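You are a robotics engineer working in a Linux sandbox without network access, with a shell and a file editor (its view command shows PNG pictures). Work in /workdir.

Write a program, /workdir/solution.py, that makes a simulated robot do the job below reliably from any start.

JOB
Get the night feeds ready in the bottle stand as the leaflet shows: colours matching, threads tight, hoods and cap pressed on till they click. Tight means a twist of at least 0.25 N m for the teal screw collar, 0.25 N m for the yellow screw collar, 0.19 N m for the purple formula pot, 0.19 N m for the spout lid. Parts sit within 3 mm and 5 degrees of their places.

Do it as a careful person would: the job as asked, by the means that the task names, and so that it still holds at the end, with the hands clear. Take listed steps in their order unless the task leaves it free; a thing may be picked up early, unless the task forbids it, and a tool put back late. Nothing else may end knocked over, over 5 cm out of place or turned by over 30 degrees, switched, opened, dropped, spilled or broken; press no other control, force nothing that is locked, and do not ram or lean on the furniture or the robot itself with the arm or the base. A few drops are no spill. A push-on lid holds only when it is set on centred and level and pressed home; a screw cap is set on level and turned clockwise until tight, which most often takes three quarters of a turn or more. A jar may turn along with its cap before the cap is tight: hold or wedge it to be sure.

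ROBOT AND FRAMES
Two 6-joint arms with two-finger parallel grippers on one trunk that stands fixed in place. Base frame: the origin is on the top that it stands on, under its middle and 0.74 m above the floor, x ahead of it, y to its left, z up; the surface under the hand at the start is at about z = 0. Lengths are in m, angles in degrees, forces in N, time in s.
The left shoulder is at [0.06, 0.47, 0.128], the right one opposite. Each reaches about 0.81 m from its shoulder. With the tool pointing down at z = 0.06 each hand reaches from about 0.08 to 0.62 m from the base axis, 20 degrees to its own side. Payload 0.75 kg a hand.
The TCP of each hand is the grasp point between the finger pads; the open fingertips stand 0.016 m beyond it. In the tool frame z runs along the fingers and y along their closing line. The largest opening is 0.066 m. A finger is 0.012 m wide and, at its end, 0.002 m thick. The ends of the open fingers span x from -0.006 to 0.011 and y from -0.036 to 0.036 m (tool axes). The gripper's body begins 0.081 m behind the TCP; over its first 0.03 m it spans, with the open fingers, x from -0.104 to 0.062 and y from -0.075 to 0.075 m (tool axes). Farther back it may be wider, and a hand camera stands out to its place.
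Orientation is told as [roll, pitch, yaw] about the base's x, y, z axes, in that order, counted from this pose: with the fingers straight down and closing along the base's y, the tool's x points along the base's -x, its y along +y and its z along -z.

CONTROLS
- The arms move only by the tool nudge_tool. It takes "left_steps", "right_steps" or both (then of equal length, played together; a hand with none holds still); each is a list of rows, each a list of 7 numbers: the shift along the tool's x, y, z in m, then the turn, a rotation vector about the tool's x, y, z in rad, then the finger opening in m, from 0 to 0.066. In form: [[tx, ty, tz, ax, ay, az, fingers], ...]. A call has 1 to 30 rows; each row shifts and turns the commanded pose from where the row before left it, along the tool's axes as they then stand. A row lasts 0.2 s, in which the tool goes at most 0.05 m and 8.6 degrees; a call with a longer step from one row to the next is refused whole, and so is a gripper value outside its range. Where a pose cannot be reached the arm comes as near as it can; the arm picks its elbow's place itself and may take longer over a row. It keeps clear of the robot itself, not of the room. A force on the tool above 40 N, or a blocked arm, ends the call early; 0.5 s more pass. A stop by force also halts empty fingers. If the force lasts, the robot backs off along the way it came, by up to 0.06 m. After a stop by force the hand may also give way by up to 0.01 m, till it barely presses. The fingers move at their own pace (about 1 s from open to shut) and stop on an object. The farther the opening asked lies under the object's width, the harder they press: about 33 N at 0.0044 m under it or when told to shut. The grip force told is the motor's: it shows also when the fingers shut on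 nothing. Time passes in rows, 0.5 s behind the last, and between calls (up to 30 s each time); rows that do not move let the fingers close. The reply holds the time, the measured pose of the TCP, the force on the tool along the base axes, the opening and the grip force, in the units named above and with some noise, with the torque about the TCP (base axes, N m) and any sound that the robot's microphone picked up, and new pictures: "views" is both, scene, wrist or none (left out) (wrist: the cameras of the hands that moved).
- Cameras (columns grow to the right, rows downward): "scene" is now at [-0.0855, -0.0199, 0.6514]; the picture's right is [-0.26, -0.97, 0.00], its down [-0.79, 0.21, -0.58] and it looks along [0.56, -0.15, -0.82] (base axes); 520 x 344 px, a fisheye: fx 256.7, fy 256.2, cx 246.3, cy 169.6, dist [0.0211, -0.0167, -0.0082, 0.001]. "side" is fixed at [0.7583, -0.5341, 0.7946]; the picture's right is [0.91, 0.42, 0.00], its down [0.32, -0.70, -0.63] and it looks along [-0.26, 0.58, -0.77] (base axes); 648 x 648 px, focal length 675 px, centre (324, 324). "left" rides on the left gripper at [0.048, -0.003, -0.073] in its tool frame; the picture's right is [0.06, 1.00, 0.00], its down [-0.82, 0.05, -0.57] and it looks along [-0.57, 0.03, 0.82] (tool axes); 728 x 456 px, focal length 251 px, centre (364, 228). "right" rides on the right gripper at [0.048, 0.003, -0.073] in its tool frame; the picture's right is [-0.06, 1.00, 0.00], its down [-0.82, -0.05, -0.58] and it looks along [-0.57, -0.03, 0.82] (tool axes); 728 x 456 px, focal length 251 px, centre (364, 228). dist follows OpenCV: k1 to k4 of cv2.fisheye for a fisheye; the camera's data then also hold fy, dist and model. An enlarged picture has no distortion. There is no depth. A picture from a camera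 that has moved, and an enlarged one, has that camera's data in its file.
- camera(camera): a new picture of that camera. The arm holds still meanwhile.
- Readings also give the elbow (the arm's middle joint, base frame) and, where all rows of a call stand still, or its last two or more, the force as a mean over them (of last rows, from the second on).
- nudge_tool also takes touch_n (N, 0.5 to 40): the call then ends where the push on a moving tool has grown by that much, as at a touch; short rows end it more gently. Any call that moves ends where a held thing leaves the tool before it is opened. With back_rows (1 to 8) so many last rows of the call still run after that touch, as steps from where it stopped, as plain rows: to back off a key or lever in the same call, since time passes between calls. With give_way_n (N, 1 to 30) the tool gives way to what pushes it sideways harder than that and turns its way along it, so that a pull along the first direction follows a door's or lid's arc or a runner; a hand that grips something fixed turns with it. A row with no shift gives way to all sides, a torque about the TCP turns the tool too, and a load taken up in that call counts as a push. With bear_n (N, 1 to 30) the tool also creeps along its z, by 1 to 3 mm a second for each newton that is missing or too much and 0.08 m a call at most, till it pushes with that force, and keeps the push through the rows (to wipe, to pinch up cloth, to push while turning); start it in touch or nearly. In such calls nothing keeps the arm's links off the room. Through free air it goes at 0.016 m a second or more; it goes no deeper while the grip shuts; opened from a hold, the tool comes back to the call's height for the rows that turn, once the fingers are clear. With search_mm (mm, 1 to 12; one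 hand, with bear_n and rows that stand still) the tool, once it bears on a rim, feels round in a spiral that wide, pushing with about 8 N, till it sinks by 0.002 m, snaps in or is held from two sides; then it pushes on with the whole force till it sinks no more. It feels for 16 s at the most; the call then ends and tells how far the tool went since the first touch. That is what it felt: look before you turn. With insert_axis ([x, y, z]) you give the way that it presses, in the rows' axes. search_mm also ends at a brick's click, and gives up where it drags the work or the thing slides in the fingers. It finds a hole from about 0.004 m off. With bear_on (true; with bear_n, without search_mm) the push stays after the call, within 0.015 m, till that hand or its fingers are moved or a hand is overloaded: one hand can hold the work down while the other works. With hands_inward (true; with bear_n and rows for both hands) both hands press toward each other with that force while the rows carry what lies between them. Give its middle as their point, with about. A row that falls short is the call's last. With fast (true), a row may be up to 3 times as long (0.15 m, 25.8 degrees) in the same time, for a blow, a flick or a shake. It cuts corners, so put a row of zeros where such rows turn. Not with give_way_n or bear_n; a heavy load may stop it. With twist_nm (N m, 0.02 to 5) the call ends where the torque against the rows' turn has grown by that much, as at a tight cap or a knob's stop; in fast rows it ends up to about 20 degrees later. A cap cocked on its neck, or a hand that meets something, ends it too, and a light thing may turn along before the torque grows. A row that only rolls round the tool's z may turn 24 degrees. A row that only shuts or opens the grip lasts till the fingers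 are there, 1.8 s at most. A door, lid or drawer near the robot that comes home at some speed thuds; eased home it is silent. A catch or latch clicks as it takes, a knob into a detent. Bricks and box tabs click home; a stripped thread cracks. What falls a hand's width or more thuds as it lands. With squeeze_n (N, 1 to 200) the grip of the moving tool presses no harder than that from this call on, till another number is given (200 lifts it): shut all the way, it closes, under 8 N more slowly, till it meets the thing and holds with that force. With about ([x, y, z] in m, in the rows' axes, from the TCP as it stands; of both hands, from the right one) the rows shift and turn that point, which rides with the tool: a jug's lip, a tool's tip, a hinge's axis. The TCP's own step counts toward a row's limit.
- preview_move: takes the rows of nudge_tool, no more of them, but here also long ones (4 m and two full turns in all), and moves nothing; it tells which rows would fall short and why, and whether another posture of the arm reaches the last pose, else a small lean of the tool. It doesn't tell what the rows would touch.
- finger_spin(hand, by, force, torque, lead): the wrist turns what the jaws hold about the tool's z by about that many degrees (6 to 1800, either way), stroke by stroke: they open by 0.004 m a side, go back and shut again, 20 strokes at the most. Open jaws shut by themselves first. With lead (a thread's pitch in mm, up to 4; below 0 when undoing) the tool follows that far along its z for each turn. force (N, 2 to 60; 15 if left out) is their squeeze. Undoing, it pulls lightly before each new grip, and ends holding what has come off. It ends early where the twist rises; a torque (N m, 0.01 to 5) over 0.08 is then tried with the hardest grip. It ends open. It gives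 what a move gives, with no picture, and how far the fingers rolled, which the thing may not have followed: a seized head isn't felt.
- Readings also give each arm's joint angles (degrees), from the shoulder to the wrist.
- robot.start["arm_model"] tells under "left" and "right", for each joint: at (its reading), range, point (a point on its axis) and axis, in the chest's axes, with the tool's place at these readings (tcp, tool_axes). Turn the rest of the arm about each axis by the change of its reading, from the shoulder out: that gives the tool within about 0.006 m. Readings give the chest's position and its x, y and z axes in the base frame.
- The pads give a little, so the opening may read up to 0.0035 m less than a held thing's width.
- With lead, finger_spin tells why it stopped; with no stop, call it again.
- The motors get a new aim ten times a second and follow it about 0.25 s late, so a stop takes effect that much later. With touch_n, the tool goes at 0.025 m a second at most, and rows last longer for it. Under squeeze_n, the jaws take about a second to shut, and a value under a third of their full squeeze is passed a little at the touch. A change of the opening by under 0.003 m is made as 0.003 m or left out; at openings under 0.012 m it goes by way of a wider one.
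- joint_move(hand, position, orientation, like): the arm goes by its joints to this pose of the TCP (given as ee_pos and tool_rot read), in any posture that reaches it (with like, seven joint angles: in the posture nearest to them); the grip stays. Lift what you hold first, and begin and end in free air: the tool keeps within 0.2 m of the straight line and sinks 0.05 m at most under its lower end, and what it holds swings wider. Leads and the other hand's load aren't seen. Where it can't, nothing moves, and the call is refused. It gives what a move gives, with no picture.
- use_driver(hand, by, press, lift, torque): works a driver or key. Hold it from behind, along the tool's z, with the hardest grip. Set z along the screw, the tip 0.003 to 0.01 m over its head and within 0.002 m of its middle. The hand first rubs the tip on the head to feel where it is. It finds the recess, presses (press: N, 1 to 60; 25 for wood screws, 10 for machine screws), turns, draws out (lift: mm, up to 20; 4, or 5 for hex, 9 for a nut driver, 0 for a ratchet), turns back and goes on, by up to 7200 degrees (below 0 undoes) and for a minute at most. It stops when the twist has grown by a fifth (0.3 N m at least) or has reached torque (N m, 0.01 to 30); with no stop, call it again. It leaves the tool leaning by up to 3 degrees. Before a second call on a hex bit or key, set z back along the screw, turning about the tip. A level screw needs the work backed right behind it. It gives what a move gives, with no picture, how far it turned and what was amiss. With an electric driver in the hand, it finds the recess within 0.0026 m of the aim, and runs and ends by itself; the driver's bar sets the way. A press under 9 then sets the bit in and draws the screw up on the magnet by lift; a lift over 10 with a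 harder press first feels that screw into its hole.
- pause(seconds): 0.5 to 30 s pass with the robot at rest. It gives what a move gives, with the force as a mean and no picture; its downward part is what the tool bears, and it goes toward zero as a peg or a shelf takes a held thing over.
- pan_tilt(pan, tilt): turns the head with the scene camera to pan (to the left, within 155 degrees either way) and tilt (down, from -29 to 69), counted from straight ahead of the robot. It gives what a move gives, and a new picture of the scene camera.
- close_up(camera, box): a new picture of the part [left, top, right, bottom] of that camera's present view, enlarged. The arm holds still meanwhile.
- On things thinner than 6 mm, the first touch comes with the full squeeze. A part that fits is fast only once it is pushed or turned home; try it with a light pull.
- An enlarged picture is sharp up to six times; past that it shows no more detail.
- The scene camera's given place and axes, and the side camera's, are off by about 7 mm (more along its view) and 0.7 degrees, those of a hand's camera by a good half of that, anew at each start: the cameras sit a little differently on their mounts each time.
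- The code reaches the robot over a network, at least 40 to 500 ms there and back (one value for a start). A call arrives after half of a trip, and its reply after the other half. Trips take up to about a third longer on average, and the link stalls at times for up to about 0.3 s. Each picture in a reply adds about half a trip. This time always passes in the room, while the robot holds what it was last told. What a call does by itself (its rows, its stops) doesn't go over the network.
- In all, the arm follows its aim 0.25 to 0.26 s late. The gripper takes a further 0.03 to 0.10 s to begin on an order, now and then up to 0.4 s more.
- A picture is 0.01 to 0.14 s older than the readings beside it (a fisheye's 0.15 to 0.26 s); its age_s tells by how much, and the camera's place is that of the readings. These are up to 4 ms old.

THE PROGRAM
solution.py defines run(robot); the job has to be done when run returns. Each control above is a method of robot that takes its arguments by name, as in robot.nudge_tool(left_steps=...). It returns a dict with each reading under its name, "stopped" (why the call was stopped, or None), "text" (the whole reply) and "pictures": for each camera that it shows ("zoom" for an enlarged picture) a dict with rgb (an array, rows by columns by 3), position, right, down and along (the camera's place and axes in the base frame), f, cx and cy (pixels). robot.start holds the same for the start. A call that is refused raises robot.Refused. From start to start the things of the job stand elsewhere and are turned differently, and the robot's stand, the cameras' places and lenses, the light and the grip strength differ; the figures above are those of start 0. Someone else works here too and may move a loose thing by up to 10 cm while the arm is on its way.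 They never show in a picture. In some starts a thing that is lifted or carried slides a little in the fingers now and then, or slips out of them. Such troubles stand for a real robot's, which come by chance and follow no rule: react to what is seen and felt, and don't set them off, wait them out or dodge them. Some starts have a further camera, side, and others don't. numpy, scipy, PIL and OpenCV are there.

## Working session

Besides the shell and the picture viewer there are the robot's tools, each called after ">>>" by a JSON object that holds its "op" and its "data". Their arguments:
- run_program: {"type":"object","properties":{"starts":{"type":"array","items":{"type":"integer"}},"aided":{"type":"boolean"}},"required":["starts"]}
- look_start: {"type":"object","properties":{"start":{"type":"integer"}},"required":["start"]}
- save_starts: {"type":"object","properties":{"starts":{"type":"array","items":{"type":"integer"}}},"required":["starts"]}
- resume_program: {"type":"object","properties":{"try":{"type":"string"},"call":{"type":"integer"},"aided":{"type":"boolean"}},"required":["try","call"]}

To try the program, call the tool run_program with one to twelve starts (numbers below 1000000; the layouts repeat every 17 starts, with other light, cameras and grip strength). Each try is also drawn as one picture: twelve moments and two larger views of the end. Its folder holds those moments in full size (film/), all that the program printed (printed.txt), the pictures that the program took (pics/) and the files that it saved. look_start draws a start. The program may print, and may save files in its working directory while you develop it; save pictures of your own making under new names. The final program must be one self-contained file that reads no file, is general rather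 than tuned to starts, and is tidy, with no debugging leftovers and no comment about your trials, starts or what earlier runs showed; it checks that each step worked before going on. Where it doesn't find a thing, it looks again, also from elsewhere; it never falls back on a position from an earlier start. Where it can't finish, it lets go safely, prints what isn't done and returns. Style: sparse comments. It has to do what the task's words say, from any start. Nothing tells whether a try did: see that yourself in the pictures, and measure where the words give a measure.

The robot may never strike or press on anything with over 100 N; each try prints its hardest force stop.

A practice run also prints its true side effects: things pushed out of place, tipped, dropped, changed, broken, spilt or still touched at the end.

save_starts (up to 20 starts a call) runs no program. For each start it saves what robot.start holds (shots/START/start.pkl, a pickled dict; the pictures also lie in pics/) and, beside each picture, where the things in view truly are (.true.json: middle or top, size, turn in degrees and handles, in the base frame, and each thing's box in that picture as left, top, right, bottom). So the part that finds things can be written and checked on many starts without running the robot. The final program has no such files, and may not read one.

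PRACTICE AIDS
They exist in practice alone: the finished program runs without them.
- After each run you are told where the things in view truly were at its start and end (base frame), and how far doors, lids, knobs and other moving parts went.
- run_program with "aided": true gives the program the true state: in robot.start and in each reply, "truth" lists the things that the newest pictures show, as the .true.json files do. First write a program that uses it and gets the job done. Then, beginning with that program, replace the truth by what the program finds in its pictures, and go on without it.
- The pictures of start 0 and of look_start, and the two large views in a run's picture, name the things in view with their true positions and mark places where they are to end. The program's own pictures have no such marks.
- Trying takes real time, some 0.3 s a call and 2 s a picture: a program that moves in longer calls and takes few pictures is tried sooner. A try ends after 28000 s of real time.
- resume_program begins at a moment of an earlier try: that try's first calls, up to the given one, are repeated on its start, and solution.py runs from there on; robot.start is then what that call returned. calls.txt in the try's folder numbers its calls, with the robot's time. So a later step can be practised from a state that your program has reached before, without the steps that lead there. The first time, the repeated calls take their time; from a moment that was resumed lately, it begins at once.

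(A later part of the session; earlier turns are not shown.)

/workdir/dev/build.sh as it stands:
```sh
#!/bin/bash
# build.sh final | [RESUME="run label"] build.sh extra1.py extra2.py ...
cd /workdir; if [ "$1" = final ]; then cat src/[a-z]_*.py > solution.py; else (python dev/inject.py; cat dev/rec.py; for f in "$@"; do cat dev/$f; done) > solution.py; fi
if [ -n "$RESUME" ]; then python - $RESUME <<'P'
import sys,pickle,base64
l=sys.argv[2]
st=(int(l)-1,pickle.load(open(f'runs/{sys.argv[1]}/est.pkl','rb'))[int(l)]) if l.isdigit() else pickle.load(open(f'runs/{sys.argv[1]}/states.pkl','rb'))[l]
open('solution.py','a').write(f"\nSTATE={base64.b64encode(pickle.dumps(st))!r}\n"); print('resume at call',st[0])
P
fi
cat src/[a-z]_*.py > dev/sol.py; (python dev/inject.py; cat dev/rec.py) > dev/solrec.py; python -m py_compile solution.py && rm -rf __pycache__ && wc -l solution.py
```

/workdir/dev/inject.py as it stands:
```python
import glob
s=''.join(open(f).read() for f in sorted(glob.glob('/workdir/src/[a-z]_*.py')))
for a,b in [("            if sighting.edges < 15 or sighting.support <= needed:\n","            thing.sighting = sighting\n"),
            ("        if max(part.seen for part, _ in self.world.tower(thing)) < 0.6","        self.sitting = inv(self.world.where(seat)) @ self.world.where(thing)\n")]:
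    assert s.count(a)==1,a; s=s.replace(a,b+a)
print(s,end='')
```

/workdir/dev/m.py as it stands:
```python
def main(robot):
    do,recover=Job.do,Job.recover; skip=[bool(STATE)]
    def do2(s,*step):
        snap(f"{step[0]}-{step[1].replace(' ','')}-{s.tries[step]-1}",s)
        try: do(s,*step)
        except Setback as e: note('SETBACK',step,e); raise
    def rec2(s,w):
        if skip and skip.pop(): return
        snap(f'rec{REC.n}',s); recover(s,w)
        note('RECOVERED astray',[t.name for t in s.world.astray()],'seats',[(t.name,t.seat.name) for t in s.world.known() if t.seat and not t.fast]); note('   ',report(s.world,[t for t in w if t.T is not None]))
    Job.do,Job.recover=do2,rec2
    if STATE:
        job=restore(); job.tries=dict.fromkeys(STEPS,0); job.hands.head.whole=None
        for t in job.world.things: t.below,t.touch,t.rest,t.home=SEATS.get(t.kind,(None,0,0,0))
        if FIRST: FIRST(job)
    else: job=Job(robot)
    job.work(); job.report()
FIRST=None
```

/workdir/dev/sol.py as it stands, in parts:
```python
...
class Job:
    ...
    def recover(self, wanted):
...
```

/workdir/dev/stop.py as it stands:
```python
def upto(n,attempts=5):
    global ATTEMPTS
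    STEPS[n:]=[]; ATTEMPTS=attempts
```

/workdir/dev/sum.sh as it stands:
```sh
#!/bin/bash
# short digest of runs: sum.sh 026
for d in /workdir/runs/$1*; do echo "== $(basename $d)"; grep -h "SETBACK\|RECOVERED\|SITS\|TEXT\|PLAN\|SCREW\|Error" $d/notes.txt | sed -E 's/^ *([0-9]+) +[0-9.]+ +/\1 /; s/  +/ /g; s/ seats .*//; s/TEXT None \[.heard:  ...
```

```bash
cd /workdir && cat src/d_world.py
```

```text
# ---------------------------------------------------------------- where things are

TRAY_FLOOR, STAND_FLOOR = 0.004, 0.0124
SURE = 0.72
UNMATCHED = ("vent", "teat", "top pot", "lid", "cap")
WORK_AREA = np.array([[0.27, -0.56], [0.72, 0.60]])
TABLE_GRID = np.mgrid[0.3:0.5:0.005, -0.36:0.36:0.005, 0:1][..., 0].transpose(1, 2, 0)


def uncertainty(pivot, across, along, tilt):
    """Covariance of a pose in its own frame, tilting about the pivot."""
    lever = np.eye(6)
    lever[:3, 3:] = np.cross(np.eye(3), pivot)
    return lever @ np.diag(np.array([across, across, along, tilt, tilt, 0.0]) ** 2) @ lever.T


def lying_tilt(shape):
    """The tilt at which a shape lies on its side, and how high its origin then is."""
    tilts = DEG * np.arange(60, 136)[:, None]
    r, z = shape.points.T
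    sink = (r * np.sin(tilts) - z * np.cos(tilts)).max(1)
    low = np.argmin(sink + 0.5 * shape.height * np.cos(tilts[:, 0]))
    return tilts[low, 0], sink[low]


class Thing:
    """T is the pose of its foot in the frame of its holder: an arm, a thing below it, or the base.
    seen is the share of its edges that the last picture showed, score how surely it was found."""

    def __init__(self, world, kind, colour):
        self.kind, self.colour, self.shape = kind, colour, SHAPES[kind]
        self.name = f"{colour} {kind}"
        self.below, self.touch, self.rest, self.home = SEATS.get(kind, (None, 0, 0, 0))
        self.at = world.allot(np.zeros(6))
        self.T = self.holder = self.seat = None
        self.seen, self.score, self.turned, self.missed, self.fast = 0.0, 0.0, 0.0, False, False
        world.things.append(self)

    def place(self, x):
        T = self.T @ motion(x[..., self.at])
        return self.holder.place(x) @ T if self.holder else T

    def states(self):
        return np.r_[self.at, self.holder.states()] if self.holder else self.at

    def root(self):
        return self.holder.root() if isinstance(self.holder, Thing) else self

    def gripped(self):
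        return self.root().holder is not None

    def fits(self, seat):
        return seat.kind == self.below and (seat.colour == self.colour or self.kind in UNMATCHED)

    def pivot(self):
        """Where it tilts: between the fingers, or else about its middle."""
        in_hand = self.holder and self.root() is self
        return UP * apply(inv(self.T), FINGER_OUTLINE[1:2])[0] if in_hand else self.shape.middle

    def rests(self, fallen):
        """Poses that the thing may have on the table, at x = y = 0."""
        if self.kind == "ring":
            return [pose(p=UP * STAND_FLOOR)]
        poses = [pose(p=UP * TRAY_FLOOR)]
        if fallen or self.kind == "vent":
            tilt, height = lying_tilt(self.shape)
            poses += [pose(rot_about(2, a) @ rot_about(1, tilt), UP * (height + TRAY_FLOOR))
                      for a in np.arange(24) * math.pi / 12]
        if fallen and self.kind in ("vent", "collar", "hood", "lid", "cap"):
            poses.append(pose(rot_about(1, math.pi), UP * (self.shape.height + TRAY_FLOOR)))
        return poses


class World:
    """A Kalman filter over the poses of the things and the errors of the arms and cameras."""

    def __init__(self):
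        self.x, self.P, self.things = np.zeros(0), np.zeros((0, 0)), []
        self.wood = np.full(TABLE_GRID.shape[:2], 0.8)

    def allot(self, sigmas, mean=0.0):
        at = len(self.x) + np.arange(len(sigmas))
        self.x, self.P = np.pad(self.x, (0, len(at))), np.pad(self.P, (0, len(at)))
        self.x[at], self.P[at, at] = mean, np.square(sigmas)
        return at

    def put(self, thing, T, spread, holder=None):
        thing.T, thing.holder, thing.missed, thing.score = T, holder, False, 1.0
        self.P[thing.at], self.P[:, thing.at] = 0, 0
        self.P[np.ix_(thing.at, thing.at)] = spread

    def loosen(self, thing, across, along, tilt):
        self.P[np.ix_(thing.at, thing.at)] += uncertainty(thing.pivot(), across, along, tilt)

    def fade(self, at, sigmas, kept):
        self.x[at] *= kept
        self.P[at] *= kept
        self.P[:, at] *= kept
        self.P[at, at] += (1 - kept ** 2) * np.square(sigmas)

    def where(self, thing):
        return thing.place(self.x)

    def known(self):
        return [thing for thing in self.things if thing.T is not None]

    def tower(self, thing):
        """The thing and all that sits on it, with their poses in its frame."""
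        return [(thing, np.eye(4))] + [(top, part.T @ T) for part in self.known() if part.holder is thing
                                       for top, T in self.tower(part)]

    def column(self, T):
        return [thing for thing in self.known() if norm((self.where(thing) - T)[:2, 3]) < 0.02]

    def fallen(self, thing):
        return thing.T is not None and tilt_of(self.where(thing)) > 15 * DEG

    def sits(self, thing, seat):
        T = inv(self.where(seat)) @ self.where(thing)
        return (norm(T[:2, 3]) < 4 * MM and tilt_of(T) < 6 * DEG
                and thing.home - 3.5 * MM < T[2, 3] < thing.rest + 3.5 * MM)

    def attach(self, thing, seat):
        """From now on the thing goes where its seat goes; a jar in its ring stays free."""
        thing.seat = seat
        if seat.kind != "ring":
            x, y, z = (inv(self.where(seat)) @ self.where(thing))[:3, 3]
            T = pose(p=(x / 3, y / 3, np.clip(z, thing.home - MM, thing.rest + MM)))
            self.put(thing, T, uncertainty(np.zeros(3), 0.5 * MM, 0.5 * MM, 0.3 * DEG), seat)

    def levelled(self, T):
        """Where a thing stands once it is left alone just over the table or a ring's floor; else None."""
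        floor = STAND_FLOOR * any(other.kind == "ring" for other in self.column(T))
        if abs(T[2, 3] - floor) < 5 * MM and tilt_of(T) < 6 * DEG:
            return spun_like(pose(p=np.r_[T[:2, 3], floor]), T)
        return None

    def detach(self, thing, doubt):
        T = self.where(thing)
        if thing.kind != "vent" and (level := self.levelled(T)) is not None:
            self.put(thing, level, uncertainty(np.zeros(3), doubt, 0.4 * MM, 0.1 * DEG))
        else:
            self.put(thing, T, uncertainty(thing.shape.middle, doubt, doubt, 1.3 * DEG * doubt / MM))
        thing.seat = None

    def rock_back(self, T):
        """Jars at this place that a finger has tilted come upright again."""
        for jar in self.column(T):
            if jar.below == "ring" and not jar.holder and tilt_of(jar.T) > 1.3 * DEG:
                if (level := self.levelled(jar.T)) is not None:
                    jar.T = level
                    self.loosen(jar, MM, 0.3 * MM, 0.3 * DEG)

    def relative(self, picture, thing):
        """The thing's pose in the camera frame and its derivative by the state."""
        at = np.union1d(np.r_[picture.camera.at, picture.camera.swell], thing.states())
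        x = np.tile(self.x, (len(at) + 1, 1))
        x[1 + np.arange(len(at)), at] += 1e-6
        A = inv(picture.view(x)) @ thing.place(x)
        middle = A[:, :3, :3] @ thing.shape.middle + A[:, :3, 3]
        pixels = picture.f * thing.shape.radius / norm(middle[0])
        A = moved(A, -middle * x[:, picture.camera.swell] / pixels)
        G = np.zeros((6, len(self.x)))
        G[:, at] = offset(inv(A[0]) @ A[1:]).T / 1e-6
        return A[0], G

    def bodies(self, picture, but=()):
        view = inv(picture.view(self.x))
        bodies = [(thing, view @ self.where(thing)) for thing in self.known() if thing not in but]
        return [(thing, A) for thing, A in bodies if in_view(picture, thing.shape, A)]

    @staticmethod
    def fit_error(picture, thing, A):
        """What a fit to edges gets wrong however many edges it has. A gripped teat is squashed."""
        shape, squashed = thing.shape, thing.kind == "teat" and thing.gripped() and thing.root() is thing
        sight = shape.middle - inv(A)[:3, 3]
        across = (0.8 if squashed else 0.2) * MM + 0.25 * norm(sight) / picture.f
        spread = uncertainty(shape.middle, across, across, 0.4 * DEG + across / shape.bound)
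        spread[:3, :3] += np.outer(sight, sight) * (0.003 + 0.7 * across / shape.radius) ** 2
        return spread

    def correct(self, picture, sightings, x0, P0):
        for _ in range(3):
            info, pull = np.zeros_like(P0), np.zeros_like(x0)
            for thing, sighting in sightings:
                A, G = self.relative(picture, thing)
                soften = np.linalg.inv(np.eye(6) + sighting.H @ self.fit_error(picture, thing, A))
                error = G @ (self.x - x0) - offset(inv(sighting.A) @ A)
                info += G.T @ soften @ sighting.H @ G
                pull += G.T @ soften @ (sighting.g + sighting.H @ error)
            P = np.linalg.solve(np.eye(len(x0)) + P0 @ info, P0)
            self.x, self.P = x0 + P @ pull, (P + P.T) / 2

    def observe(self, picture, but=()):
        """Fits the things in view, the plainest first, and corrects the state by them."""
        def plainness(body):
            thing, A = body
            faint = thing.colour in ("grey", "cream", "white") or thing.gripped()
            return faint, norm(A[:3, 3]) / thing.shape.radius / picture.inside(picture.project(A[:3, 3])).clip(0.3)

        for thing in self.things:
            thing.seen = 0.0
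        x0, P0, sightings = self.x.copy(), self.P.copy(), []
        for thing, A in sorted(self.bodies(picture, but), key=plainness):
            if thing.shape.radius * picture.f / norm(A[:3, 3]) < 9:
                continue
            A, G = self.relative(picture, thing)
            spread = G @ self.P @ G.T + self.fit_error(picture, thing, A)
            others = self.bodies(picture, but=[thing])
            for slack, needed in ((0.7, 0.45), (4.0, 0.58)):
                rocks = thing.kind not in ("ring", "peg")
                loose = uncertainty(thing.pivot(), slack * MM, rocks * slack * MM / 2, rocks * 1.5 * slack * DEG)
                sighting = Sighting(picture, thing, A, spread + loose, others)
                if slack > 1 and not thing.gripped():
                    needed += max(tilt_of(picture.view(self.x) @ sighting.A) - tilt_of(self.where(thing)), 0)
                    needed += max(35 - sighting.edges, 0) / 60
                if sighting.edges < 15 or sighting.support > needed:
                    break
            if sighting.edges < 15 or sighting.support <= needed:
                glare = thing.kind == "bottle" and abs(unit(inv(A)[:3, 3] - thing.shape.middle)[2]) > 0.8
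                thing.missed |= sighting.edges > 40 and sighting.support < 0.3 and not glare
                continue
            shift = offset(inv(A) @ sighting.A)
            if shift @ np.linalg.solve(np.eye(6) + sighting.H @ spread, sighting.H @ shift) > 25:
                root = thing.root()
                if any(other.root() is root for other, _ in sightings):
                    continue
                P0[np.ix_(root.at, root.at)] += 2 * loose
            thing.seen, sure = sighting.support, sighting.support * (sighting.edges > 25)
            thing.missed &= sure < 0.6
            thing.root().missed &= sure < 0.72
            sightings.append((thing, sighting))
            self.correct(picture, sightings, x0, P0)
        for thing in self.known():
            thing.T = thing.T @ motion(self.x[thing.at])
            self.x[thing.at] = 0

    def on_table(self, picture, thing, rest, pixel, level=0.5):
        """The resting pose, slid so that the axis at this share of the height shows at the pixel."""
        C = picture.view(self.x)
        ray = C[:3, :3] @ picture.rays(pixel)
        point = rest[:3, 2] * level * thing.shape.height + rest[:3, 3]
        return moved(rest, C[:3, 3] + ray * (point[2] - C[2, 3]) / min(ray[2], -1e-3) - point)

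    def blobs(self, picture, thing, like, least, most):
        """Pixels of the patches of a mask that lie in the work area, off the stand, and have a fitting area."""
        _, _, sizes, centres = cv2.connectedComponentsWithStats((like > 0.5).astype(np.uint8))
        eye = picture.view(self.x)[:3, 3]
        stand = [self.where(ring)[:3, 3] for ring in self.known() if ring.kind == "ring" != thing.kind]
        for size, centre in zip(sizes[1:, cv2.CC_STAT_AREA], centres[1:]):
            spot = self.on_table(picture, thing, pose(), centre)[:3, 3]
            area = size * (norm(spot - eye) / picture.f / MM) ** 2
            if (least < area < most and np.all((spot[:2] > WORK_AREA[0]) & (spot[:2] < WORK_AREA[1]))
                    and all(norm(spot - ring) > 0.065 for ring in stand)):
                yield centre

    def floor_under(self, picture, T, radius):
        """The height of the top around a thing, or None where tray and table both show."""
        a = np.arange(32) * math.pi / 16
        around = np.c_[T[:2, 3] + (radius + 8 * MM) * np.c_[np.cos(a), np.sin(a)], 0 * a]
        uv = picture.project(apply(inv(picture.view(self.x)), around))
        grey, wood = [picture.sample(picture.likeness(c), uv).sum() for c in ("grey", "wood")]
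        return TRAY_FLOOR if grey > 2.5 * wood + 4 else 0.0 if wood > 4 * grey + 4 else None

    def map_table(self, picture):
        """Notes where a picture shows the bare wooden table, and where it does not."""
        points = apply(inv(picture.view(self.x)), TABLE_GRID.reshape(-1, 3))
        uv = picture.project(points)
        shown = picture.inside(uv) & (nearest_hits(picture.rays(uv), self.bodies(picture))[1] < 0)
        self.wood.flat[shown] = picture.sample(picture.likeness("wood"), uv[shown, None])[:, 0]

    def bare(self, points):
        cells = np.rint((points - TABLE_GRID[0, 0])[..., :2] / 0.005).astype(int)
        return self.wood[cells[..., 0], cells[..., 1]]

    def unexplained(self, picture, like, others):
        uv = np.argwhere(like > 0.1)[:, ::-1]
        _, who, _ = nearest_hits(picture.rays(uv.astype(float)), others)
        taken = picture.covered.copy()
        taken[uv[who >= 0, 1], uv[who >= 0, 0]] = 1
        return like * (1 - cv2.dilate(taken, np.ones((3, 3))))

    def on_top(self, picture, thing, others, fallen):
        """Poses on the table or a tray that fit the picture's patches of the thing's colour."""
        view, shape = inv(picture.view(self.x)), thing.shape
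        like = self.unexplained(picture, picture.likeness(thing.colour), others)
        for centre in self.blobs(picture, thing, like, 80, 12000):
            tried = []
            for rest in thing.rests(fallen):
                A = view @ self.on_table(picture, thing, rest, centre)
                if in_view(picture, shape, A):
                    score, shift = match_colour(picture, thing, A, others, 0.7 * shape.bound)
                    tried.append((score, rest, centre + shift))
            for score, rest, pixel in tried[:1] + sorted(tried[1:], key=lambda t: -t[0])[:3]:
                T = self.on_table(picture, thing, rest, pixel)
                if tilt_of(T) > 20 * DEG:
                    yield score, T, uncertainty(shape.middle, 3 * MM, 3 * MM, 7 * DEG)
                    continue
                floor = STAND_FLOOR if thing.kind == "ring" else self.floor_under(picture, T, shape.radius)
                T = self.on_table(picture, thing, pose(p=UP * (2 * MM if floor is None else floor)), pixel)
                up, tilt = (2, 2) if floor is None or thing.kind == "vent" else (0.3, 0.1)
                yield score, T, uncertainty(shape.middle, 5 * MM, up * MM, tilt * DEG)

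    def near_seats(self, picture, thing, others, fallen):
        """Poses of a thing that has gone astray: as before, or level or askew on a seat."""
        view, shape, poses = inv(picture.view(self.x)), thing.shape, [self.where(thing)]
        for seat in filter(thing.fits, self.known()):
            T = along(self.where(seat), thing.rest)
            poses += [T] + [along(T, 0.15 * shape.radius + shape.height / 2)
                            @ along(pose(rot(tilt * DEG * rot_about(2, a)[0])), -shape.height / 2)
                            for tilt, count in ((15, 6), (38, 10), (62, 14)) if fallen
                            for a in np.arange(count) * math.tau / count]
        spread, tried = uncertainty(shape.middle, 3 * MM, 2 * MM, 2 * DEG) * (1 + 5 * fallen), []
        for T in poses:
            if in_view(picture, shape, view @ T):
                score, shift = match_colour(picture, thing, view @ T, others, 0.6 * shape.bound if fallen else 5 * MM)
                pixel = picture.project(apply(view @ T, shape.middle[None]))[0] + shift
                tried.append((1.1 * score, self.on_table(picture, thing, T, pixel) if fallen else T, spread))
        return sorted(tried, key=lambda t: -t[0])[:10]

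    def right_way_round(self, picture, bottle, A, others):
        """A lying bottle's bands fit either way round; its glass and what is screwed to it do not."""
        def support(A):
            parts = [(GLASS, A)] + [(part, A @ T) for part, T in self.tower(bottle) if part.fast]
            return sum(Sighting(picture, part, B, uncertainty(part.shape.middle, 0.5 * MM, 0.5 * MM, 0.5 * DEG),
                                others + parts[:i] + parts[i + 1:]).support for i, (part, B) in enumerate(parts))

        return max(A, A @ END_FOR_END, key=support)

    def candidates(self, picture, thing, fallen):
        """Score, pose and covariance for each place where a picture may show the thing."""
        C, others = picture.view(self.x), self.bodies(picture, but=[part for part, _ in self.tower(thing)])
        for source in (self.on_top,) if thing.T is None else (self.on_top, self.near_seats):
            for score, T, spread in source(picture, thing, others, fallen):
                if score > 0.3:
                    sighting = Sighting(picture, thing, inv(C) @ T, spread, others)
                    A, tilt = sighting.A, tilt_of(C @ sighting.A) / DEG
                    whole = picture.inside(picture.project(apply(A, thing.shape.skin))).mean()
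                    likely = 0.78 if tilt > 150 else 0.9 if tilt > 20 and thing.kind != "vent" else 1.0
                    if thing.kind == "bottle" and tilt > 75:
                        A = self.right_way_round(picture, thing, A, others)
                    yield likely * math.sqrt(score * sighting.support) * whole, C @ A, spread

    def astray(self):
        return [thing for thing in self.things if thing.kind != "peg" and not thing.fast
                and (thing.score < SURE or thing.missed)]

    def search(self, pictures, fallen, needed):
        """Places the things gone astray that the pictures show, the surest first.
        A doubtful find stays astray, but gives way only to a surer one."""
        wanted, found = self.astray(), {}
        while wanted:
            for thing in wanted:
                if thing not in found:
                    found[thing] = max([c for p in pictures for c in self.candidates(p, thing, fallen)
                                        if thing.missed or c[0] > thing.score],
                                       key=lambda c: c[0], default=(0, pose(), None))
            thing = max(wanted, key=lambda t: found[t][0])
            score, T, spread = found[thing]
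            if score < needed:
                break
            change = inv(T) @ self.where(thing) if thing.T is not None else pose(p=UP)
            if norm(change[:3, 3]) < (4 if thing.holder else 8) * MM and tilt_of(change) < 5 * DEG:
                self.loosen(thing, max(norm(change[:2, 3]), MM), MM, DEG)
            else:
                self.put(thing, T, spread + uncertainty(thing.shape.middle, 0.01, 0, 0))
                thing.seat = None
            thing.score, thing.missed = score, False
            wanted.remove(thing)
            found = {other: best for other, best in found.items() if other.colour != thing.colour
                     and other.T is None and norm(best[1][:3, 3] - T[:3, 3]) > 0.12}

    def find(self, pictures):
        """Brings the whole state up to date with the pictures, and notes what sits on what."""
        for picture in pictures:
            self.observe(picture, but=self.astray())
        for fallen, needed in ((False, SURE), (True, 0.5)):
            before = self.astray()
            self.search(pictures, fallen, needed)
            for picture in pictures if self.astray() != before else []:
                self.observe(picture, but=self.astray())
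        self.search_pegs(pictures)
        for picture in pictures:
            self.observe(picture)
        for thing in self.known():
            if thing.holder is None and not thing.missed:
                thing.seat = None
                for seat in filter(thing.fits, self.known()):
                    if self.sits(thing, seat):
                        self.attach(thing, seat)

    def search_pegs(self, pictures):
        """Pegs show by their dark bores, or by a vent that stands in them."""
        for peg in [thing for thing in self.things if thing.kind == "peg" and (thing.T is None or thing.missed)]:
            spread, rest = uncertainty(peg.shape.middle, 2 * MM, 0.3 * MM, 0.3 * DEG), pose(p=UP * TRAY_FLOOR)
            found = [(1.0, moved(rest, self.where(vent)[:3, 3] * [1, 1, 0])) for vent in self.known()
                     if vent.kind == "vent" and vent.seat is None and not self.fallen(vent)]
            for picture in pictures:
                C, others, value = picture.view(self.x), self.bodies(picture), picture.hsv[..., 2]
                size = int(13 * MM * picture.f / norm(C[:3, 3] - [0.58, -0.2, 0.04])) | 1
                dip = cv2.morphologyEx(value, cv2.MORPH_BLACKHAT, np.ones((size, size)))
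                bores = self.unexplained(picture, 1.0 * (dip > 40) * (value < 55), others)
                for centre in self.blobs(picture, peg, bores, 12, 110):
                    A = inv(C) @ self.on_table(picture, peg, rest, centre, 1.0)
                    sighting = Sighting(picture, peg, A, spread, others)
                    found.append((sighting.support, C @ sighting.A))
            taken = [self.where(other)[:3, 3] for other in self.known() if other.kind == "peg" and not other.missed]
            found = [(s, T) for s, T in found if s > 0.55 and all(0.06 < norm(T[:3, 3] - p) < 0.1 for p in taken)]
            if found:
                _, T = max(found, key=lambda c: c[0])
                self.put(peg, T, spread + uncertainty(peg.shape.middle, 0.01, 0, 0))
```

```bash
cd /workdir/dev && cat > x.py <<'E'
def FIRST(job):
    upto(7,4); job.recover([])
E
RESUME="036_start71 rec229" ./build.sh m.py stop.py x.py; cat ../src/e_arm.py
```

```text
resume at call 229
2217 solution.py
# ---------------------------------------------------------------- the robot

OPEN = 0.066
STIFFNESS = np.array([43, 265, 227, 10.4, 37.1, 10.4])
FRICTION = DEG * np.array([0.28, 0, 0.4, 0.08, 0.1, 0.22])
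NOTICED = DEG * np.array([0.03, 0.04, 0.06, 0.1, 0.08, 0.15])
WANDER = np.r_[[0.7 * MM] * 3, [0.15 * DEG] * 3]


class Setback(Exception):
    """A step did not work out; it may when it is tried afresh."""


def hand_spheres(gap):
    """Centres and radii in the tool frame."""
    d = np.array([1.5, 5, 10, 17, 26, 38, 52, 68, 85])
    r = np.minimum(1 + 0.21 * d, 11.5)
    half = np.minimum(5 + 0.35 * d, 29) - r
    rows = [np.c_[2.5 + k * half, side * (gap / MM / 2 + 0.11 * np.minimum(d, 60) + r), 16 - d, r]
            for side in (-1, 1) for k in (-1, 0, 1)]
    rows += [[x, y, -92, 16] for x in (-8, 8) for y in range(-62, 63, 31)]
    rows += [[x, y, z, 17] for x, z in ((-91, -100), (-72, -112)) for y in (-9, 9)]
    rows += [[53, 0, -82, 13], [32, 0, -92, 12], [-45, 0, -120, 22],
             [-7, 0, -122, 33], [0, 0, -160, 34], [0, 0, -200, 38]]
    return MM * np.vstack(rows)


class Head:
    def __init__(self, robot, world):
        self.robot, self.balance = robot, 1.0
        self.at = world.allot([6 * MM] * 3 + [0.7 * DEG] * 3)
        self.swell = world.allot([0.2], -0.3)
        self.whole = None

    def view(self, x, told):
        error = x[..., self.at]
        return pose(rot(error[..., 3:]) @ told[:3, :3], told[:3, 3] + error[..., :3])

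    def zoom(self, point, half_angle):
        if self.whole is None:
            self.whole = Picture(self.robot.pan_tilt(pan=0, tilt=45)["pictures"]["scene"], self)
        whole = self.whole
        ray = unit(apply(inv(whole.told), np.array([point]))[0])
        half = whole.f * half_angle
        centre = whole.centre + whole.f * math.acos(ray[2]) * unit(ray[:2])
        centre = np.clip(centre, half, whole.size - half)
        box = [int(v) for v in np.r_[centre - half, centre + half]]
        return self.robot.close_up(camera="scene", box=box)["pictures"]["zoom"]

    def survey(self):
        shots = [self.zoom([0.5, y, 0.03], 13 * DEG) for y in (0.04, 0.35, -0.27)]
        if np.isscalar(self.balance):
            self.balance = white_balance([Picture(shot, self) for shot in shots])
        return [Picture(shot, self) for shot in shots]


class Arm:
    """q holds the joint angles as the motors read them; the world's state makes them true."""

    def __init__(self, robot, world, hand):
        self.robot, self.world, self.hand = robot, world, hand
        self.sign = 1 if hand == "left" else -1
        self.shoulder = np.array([0.06, 0.47 * self.sign, 0.128])
        self.at = world.allot(np.r_[DEG * np.array([2, 2, 2, 4, 2, 2]), 0.5, 0.5, 1.0,
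                                    [4 * MM] * 3, 0.4 * DEG, 0.4 * DEG, 0,
                                    [0.5 * MM] * 3, [0.3 * DEG] * 3, WANDER])
        world.x[self.at[7]] = 1.0
        self.swell = world.allot([0.2], -0.3)
        self.balance, self.held, self.grasp, self.other = 1.0, None, None, None
        self.q = ik(self.reading(robot.start))
        told = Picture(robot.start["pictures"][hand], self).told
        self.nominal = self.mount = inv(moved(self.reading(robot.start), self.shoulder)) @ told
        self.aim = fk(self.q - droop(self.q))
        self.opening, self.gap, self.outlooks = OPEN, robot.start[hand + "_finger_gap"], 0
        self.side, self.trim, self.clicked, self.laden = np.zeros(6, int), np.zeros((3, 6)), False, False

    def reading(self, reply):
        R = Rotation.from_euler("xyz", reply[self.hand + "_tool_rot"], degrees=True).as_matrix()
        return pose(R @ R_DOWN, reply[self.hand + "_ee_pos"] - self.shoulder)

    def bend(self, x, q):
        c = x[..., self.at]
        return c[..., :6] + droop(q) * (c[..., 6:9] @ np.eye(6)[[1, 2, 4]])

    def ends(self, x):
        c = x[..., self.at]
        return moved(motion(c[..., 9:15]), self.shoulder), motion(c[..., 15:21] + c[..., 21:27])

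    def place(self, x, q=None):
        q = self.q if q is None else q
        base, tip = self.ends(x)
        return base @ fk(q + self.bend(x, q)) @ tip

    def states(self):
        return self.at

    def view(self, x, told):
        return self.place(x) @ self.mount

    def tool(self, q=None):
        return self.place(self.world.x, q)

    def solve(self, T):
        base, tip = self.ends(self.world.x)
        real = ik(inv(base) @ T @ inv(tip))
        q = real - self.bend(self.world.x, real)
        q = real - self.bend(self.world.x, q)
        return np.where(real[..., 2:3] > ELBOW_BEND + 6 * DEG, q, real)

    def within_reach(self, T, point):
        """The pose T, leant about the point if that is needed to keep the elbow bent."""
        axis = unit(np.cross(along(T, -HAND)[:3, 3] - point, self.shoulder - point))
        leant = pose(rot(np.arange(9)[:, None] * DEG * axis), point) @ moved(T, -point)
        bent = self.solve(leant)[:, 2] > JOINT_LOW[2] - 2 * DEG
        if not bent.any():
            raise Setback(f"the {self.hand} arm does not reach")
        return leant[bent.argmax()]

    def spheres(self, q, gap, laden=False):
        hand = hand_spheres(gap)
        for part, T in self.world.tower(self.held) if laden else []:
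            skin = apply(self.held.T @ T, part.shape.skin)
            hand = np.vstack([hand, np.c_[skin, np.zeros(len(skin))]])
        elbow, wrist, axes, _ = chain(q + self.bend(self.world.x, q))
        upper, forearm = elbow - math.tan(ELBOW_BEND) * np.cross(axes[:, 2], elbow), wrist - elbow
        links = [(share * upper, 0.03) for share in (0.45, 0.62, 0.8, 0.97)]
        links += [(elbow + share * forearm + aside * axes[:, 2], 0.029)
                  for share in (0, 0.13) for aside in (-0.028, 0, 0.028)]
        links += [(elbow + share * forearm, 0.036) for share in (0.28, 0.42, 0.56, 0.7, 0.85)]
        centres, radii = zip(*links)
        return (np.concatenate([apply(self.tool(q), hand[:, :3]), self.shoulder + np.stack(centres, 1)], 1),
                np.r_[hand[:, 3], radii])

    def cover(self, picture):
        centres, radii = self.spheres(self.q[None], self.gap)
        picture.cover_spheres(apply(inv(picture.view(self.world.x)), centres[0]), radii)

    def arrive(self, q):
        self.world.fade(self.at[21:], WANDER, math.exp(-np.abs(q - self.q).sum() / (60 * DEG)))
        self.q = q

    def read(self, reply):
        self.arrive(ik(self.reading(reply)))
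        self.gap, self.reply = reply[self.hand + "_finger_gap"], reply
        self.clicked |= any(sound in str(reply.get("heard")) for sound in ("snap", "click"))
        return reply

    def shoot(self, data=None):
        picture = Picture(data or self.robot.camera(camera=self.hand)["pictures"][self.hand], self)
        picture.cover_fingers(self.mount, self.gap)
        self.arrive(ik(moved(picture.told @ inv(self.nominal), -self.shoulder)))
        self.other.cover(picture)
        return picture

    def look(self):
        picture = self.shoot()
        self.world.observe(picture)
        return picture

    def calibrate(self):
        """Finds the camera's mount and colour cast; True if the fingers showed well enough."""
        data = self.robot.camera(camera=self.hand)["pictures"][self.hand]
        self.balance = self.balance * white_balance([self.shoot(data)])
        self.mount, support = find_mount(self.shoot(data), self.nominal, self.gap)
        self.world.observe(self.shoot(data))
        return support > 0.55

    def rows(self, joints):
        """Rows that take the commanded pose to that of these joint angles."""
        start, change = self.aim, offset(inv(self.aim) @ fk(joints))
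        count = math.ceil(max(norm(change[:3]) / 0.045, norm(change[3:]) / (8 * DEG), 1))
        rows = []
        for i in range(1, count + 1):
            aim = start @ motion(change * i / count)
            rows.append(offset(inv(self.aim) @ aim).tolist() + [self.opening])
            self.aim = aim
        return rows

    def send(self, rows, **options):
        """A stop resets the commanded poses, which are then only roughly known."""
        for i in range(0, len(rows), 30):
            try:
                reply = self.read(self.robot.nudge_tool(**{self.hand + "_steps": rows[i:i + 30]}, **options))
            except self.robot.Refused as refusal:
                self.aim = fk(self.q - droop(self.q))
                raise Setback(f"a move of the {self.hand} arm was refused") from refusal
            if reply["stopped"]:
                for arm in (self, self.other):
                    arm.read(reply)
                    arm.aim = fk(arm.q - 0.6 * droop(arm.q))
                if "left the tool" in reply["stopped"] and self.held:
                    self.lose()
                raise Setback(f"the {self.hand} arm {reply['stopped'].split(';')[0]}")
        return reply

    def lose(self):
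        thing, self.held = self.held, None
        self.world.detach(thing, 4 * MM)
        thing.missed = True

    def aim_for(self, q, wrench=None):
        """The command that makes the soft, sticky joints rest at q and push with the wrench."""
        sag = droop(q)
        stick = FRICTION + np.abs(sag) * [0, 0.6, 0, 0.22, 0, 0]
        aim = q - sag + self.side * stick + self.trim[self.side, np.arange(6)]
        return aim if wrench is None else aim + jacobian(q).T @ wrench / STIFFNESS

    def follow(self, path, speed, rest=2, wrench=None, **options):
        """Moves through joint angles, easing in and out."""
        path = np.vstack([self.q, path])
        miles = mileage(path)
        count = math.ceil(miles[-1] / (0.2 * speed) + 0.5)
        shares = np.arange(1, count + 1) / count
        marks = miles[-1] * (shares - 0.12 * np.sin(2 * math.pi * shares))
        rows, anchor = [], self.q
        for q in np.stack([np.interp(marks, miles, angles) for angles in path.T], 1):
            asked = np.abs(q - anchor) > NOTICED
            self.side = np.where(asked, np.sign(q - anchor), self.side).astype(int)
            anchor = np.where(asked, q, anchor)
            rows += self.rows(self.aim_for(q, wrench))
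        return self.send(rows + [[0, 0, 0, 0, 0, 0, self.opening]] * rest, **options)

    def line(self, T):
        start = self.tool()
        count = math.ceil(norm(offset(inv(start) @ T) * [1, 1, 1, 0.2, 0.2, 0.2]) / 0.01 + 0.01)
        return self.solve(blend(start, T, np.arange(1, count + 1) / count))

    def glide(self, T, speed=0.04, **options):
        """Goes straight through free air, and learns from where the joints come to rest."""
        T = self.within_reach(T, T[:3, 3])
        path, start = self.line(T), self.q
        reply = self.follow(path, speed, **options)
        if norm((self.tool() - T)[:2, 3]) > 12 * MM:
            self.resync()
            raise Setback(f"the {self.hand} arm is off its way")
        miss = np.clip(path[-1] - self.q, -0.4 * DEG, 0.4 * DEG)
        slid = self.side * (self.q - start) > 0.4 * DEG
        self.learn([0.5, 0.5, 0.5, 0.3, 0.2, 0.3] * miss * slid)
        self.trim *= 0.95
        return reply

    def learn(self, change):
        at = self.side, np.arange(6)
        self.trim[at] = np.clip(self.trim[at] + change, -0.6 * DEG, 0.6 * DEG)

    def arc(self, T, point, start, end, pitch=0.0):
        """Joint angles for the pose T as it swings about the upright through the point."""
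        angles = np.linspace(start, end, 2 + int(abs(end - start) / (3 * DEG)))[1:]
        turns = pose(rot_about(2, angles), point + UP * pitch * angles[:, None] / math.tau)
        return self.solve(turns @ moved(T, -point))

    def twist(self, point):
        """The torque on the tool about the upright through the point."""
        force, torque = self.reply[self.hand + "_ft_force"], self.reply[self.hand + "_wrist_torque"]
        return torque[2] + np.cross(self.tool()[:3, 3] - point, force)[2]

    def miss(self, T, point, slack):
        """Shift and turn that take the tool to T, at a point of the base frame, in units of slack."""
        change = T @ inv(self.tool())
        return np.r_[apply(change, point[None])[0] - point, offset(change)[3:]] / slack

    def trim_to(self, T, point, slack):
        """A small correction, which leaves the sticky big joints alone where the wrist can do it."""
        J, miss = jacobian(self.q), self.miss(T, point, slack)
        J[:3] += np.cross(J[3:].T, point - self.tool()[:3, 3]).T
        J, options = J / slack[:, None], []
        for free in itertools.product((0, 1), (0, 1), (0, 1), (1,), (1,), (1,)):
            A = J * free
            step = np.linalg.solve(A.T @ A + np.eye(6) / (4 * DEG) ** 2, A.T @ miss)
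            effort = np.where(step * self.side > 0, 0.5, 1.5) @ (np.array(free) * [0.5, 1, 1, 0, 0, 0])
            options.append((((miss - A @ step) ** 2).sum() + effort, step))
        step = min(options, key=lambda option: option[0])[1]
        self.side[step == 0] = 0
        goal = self.q + step
        self.follow([goal], 0.03)
        stuck = (goal - self.q) * step > 0.6 * step ** 2
        self.learn([0.7, 0.7, 0.7, 0.35, 0.35, 0] * np.clip(step, -0.3 * DEG, 0.3 * DEG) * stuck)

    def resync(self):
        """A joint move to where the arm is: it resets the commanded pose, which drifts with use."""
        T = fk(self.q - droop(self.q))
        rpy = Rotation.from_matrix(T[:3, :3] @ R_DOWN).as_euler("xyz", degrees=True)
        try:
            self.read(self.robot.joint_move(
                hand=self.hand, position=(T[:3, 3] + self.shoulder).tolist(), orientation=rpy.tolist(),
                like=np.insert(self.q * MIRROR[self.hand] / DEG, 2, 0).tolist()))
        except self.robot.Refused:
            return
        self.aim, self.side = T, np.zeros(6, int)

    def grip(self, opening, **options):
        self.opening = opening
        return self.send([[0, 0, 0, 0, 0, 0, opening]], **options)

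    def posture(self, x, y, z, azimuth, tilt):
        """Joint angles for a pose given for the left arm and mirrored for the right."""
        T = pose(lean(self.sign * azimuth * DEG, tilt * DEG), (x, self.sign * y, z))
        return ik(moved(T, -self.shoulder))
```

>>> {"op": "resume_program", "data": {"try": "036_start71", "call": 229}}

```text
start 71: the program ran to its end; ended at 892 s after 241 calls; force stops 0; side effects: none; picture: runs/038_start71/film.png
truly, at the start (base frame, m): bottle stand middle [0.509, 0.051, 0.018], turned 92.0 degrees; teal feeding bottle middle [0.45, -0.31, 0.054], turned 90.0 degrees; vent tube middle [0.606, -0.23, 0.045], turned 0.0 degrees; silicone teat middle [0.528, -0.23, 0.024], turned 0.0 degrees; yellow feeding bottle middle [0.45, -0.23, 0.054], turned 130.0 degrees; vent tube middle [0.568, -0.164, 0.017], turned -169.0 degrees; silicone teat middle [0.435, -0.139, 0.024], turned 5.0 degrees; pink formula pot middle [0.567, -0.31, 0.025], turned 90.0 degrees; teal screw collar middle [0.606, 0.25, 0.014], turned 0.0 degrees; teal bottle hood middle [0.45, 0.25, 0.031], turned 0.0 degrees; yellow screw collar middle [0.606, 0.33, 0.014], turned 0.0 degrees; yellow bottle hood middle [0.45, 0.33, 0.031], turned 0.0 degrees; purple formula pot middle [0.458, 0.41, 0.029], turned 90.0 degrees; spout lid middle [0.567, 0.41, 0.023], turned 90.0 degrees; spout cap middle [0.528, 0.29, 0.012], turned 0.0 degrees; night feed leaflet middle [0.18, 0.047, 0.133], turned 84.0 degrees
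truly, at the end (base frame, m): bottle stand middle [0.509, 0.051, 0.018], turned 92.0 degrees; teal feeding bottle middle [0.511, -0.034, 0.062], turned 116.0 degrees; vent tube middle [0.511, -0.034, 0.085], turned 26.0 degrees; silicone teat middle [0.382, 0.008, 0.122], turned 139.0 degrees; yellow feeding bottle middle [0.381, 0.008, 0.05], turned -131.0 degrees; vent tube middle [0.382, 0.008, 0.073], turned -39.0 degrees; silicone teat middle [0.511, -0.034, 0.134], turned 11.0 degrees; pink formula pot middle [0.567, -0.31, 0.025], turned 90.0 degrees; teal screw collar middle [0.606, 0.25, 0.014], turned 0.0 degrees; teal bottle hood middle [0.45, 0.25, 0.031], turned 0.0 degrees; yellow screw collar middle [0.606, 0.33, 0.014], turned 0.0 degrees; yellow bottle hood middle [0.45, 0.33, 0.031], turned 0.0 degrees; purple formula pot middle [0.458, 0.41, 0.029], turned 90.0 degrees; spout lid middle [0.567, 0.41, 0.023], turned 90.0 degrees; spout cap middle [0.528, 0.29, 0.012], turned 0.0 degrees; green toddler t-shirt middle [0.501, -0.52, 0.022], its own corners (two of the hem, then the upper outer ends) [[0.455, -0.464, 0.016], [0.487, -0.467, 0.001], [0.472, -0.523, 0.001], [0.604, -0.466, 0.001]], the middle of its top edge [0.516, -0.554, 0.004], 23% lying open
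The blue vent is not where it was; looking again.
The blue vent does not sit on the yellow bottle; looking again.
The cream teat does not go down; looking again.
While starting afresh, there is no place for the cream teat.
While starting afresh, there is no place for the cream teat.
While starting afresh, there is no place for the cream teat.
While starting afresh, there is no place for the cream teat.
The night feeds are ready.
```

```bash
cd /workdir/dev && ./sum.sh 038_start71 | cut -c1-260 | head -70; cat n.sh
```

```text
== 038_start71
265 RECOVERED astray ['yellow bottle', 'blue vent']|265:bottle l75 w40 flip 16|=[1.5 -0.1 0.2] 0.1|290:vent l90 w42 flip stop 11|293 SETBACK ('yellow', 'vent') the blue vent is not where it was|298 RECOVERED astray []|298:vent l60 w23 flip 20|=[5.3 0.6 26.6] 4
#!/bin/bash
# n.sh RUN from to [width]: notes between two call numbers, without trims
awk -v a=$2 -v b=$3 '$1>=a && $1<=b' /workdir/runs/$1/notes.txt | grep -v " trim \|SNAP" | sed -E 's/^ *([0-9]+) +[0-9.]+ +/\1 /; s/  +/ /g' | cut -c1-${4:-130} | head -${5:-60}
```

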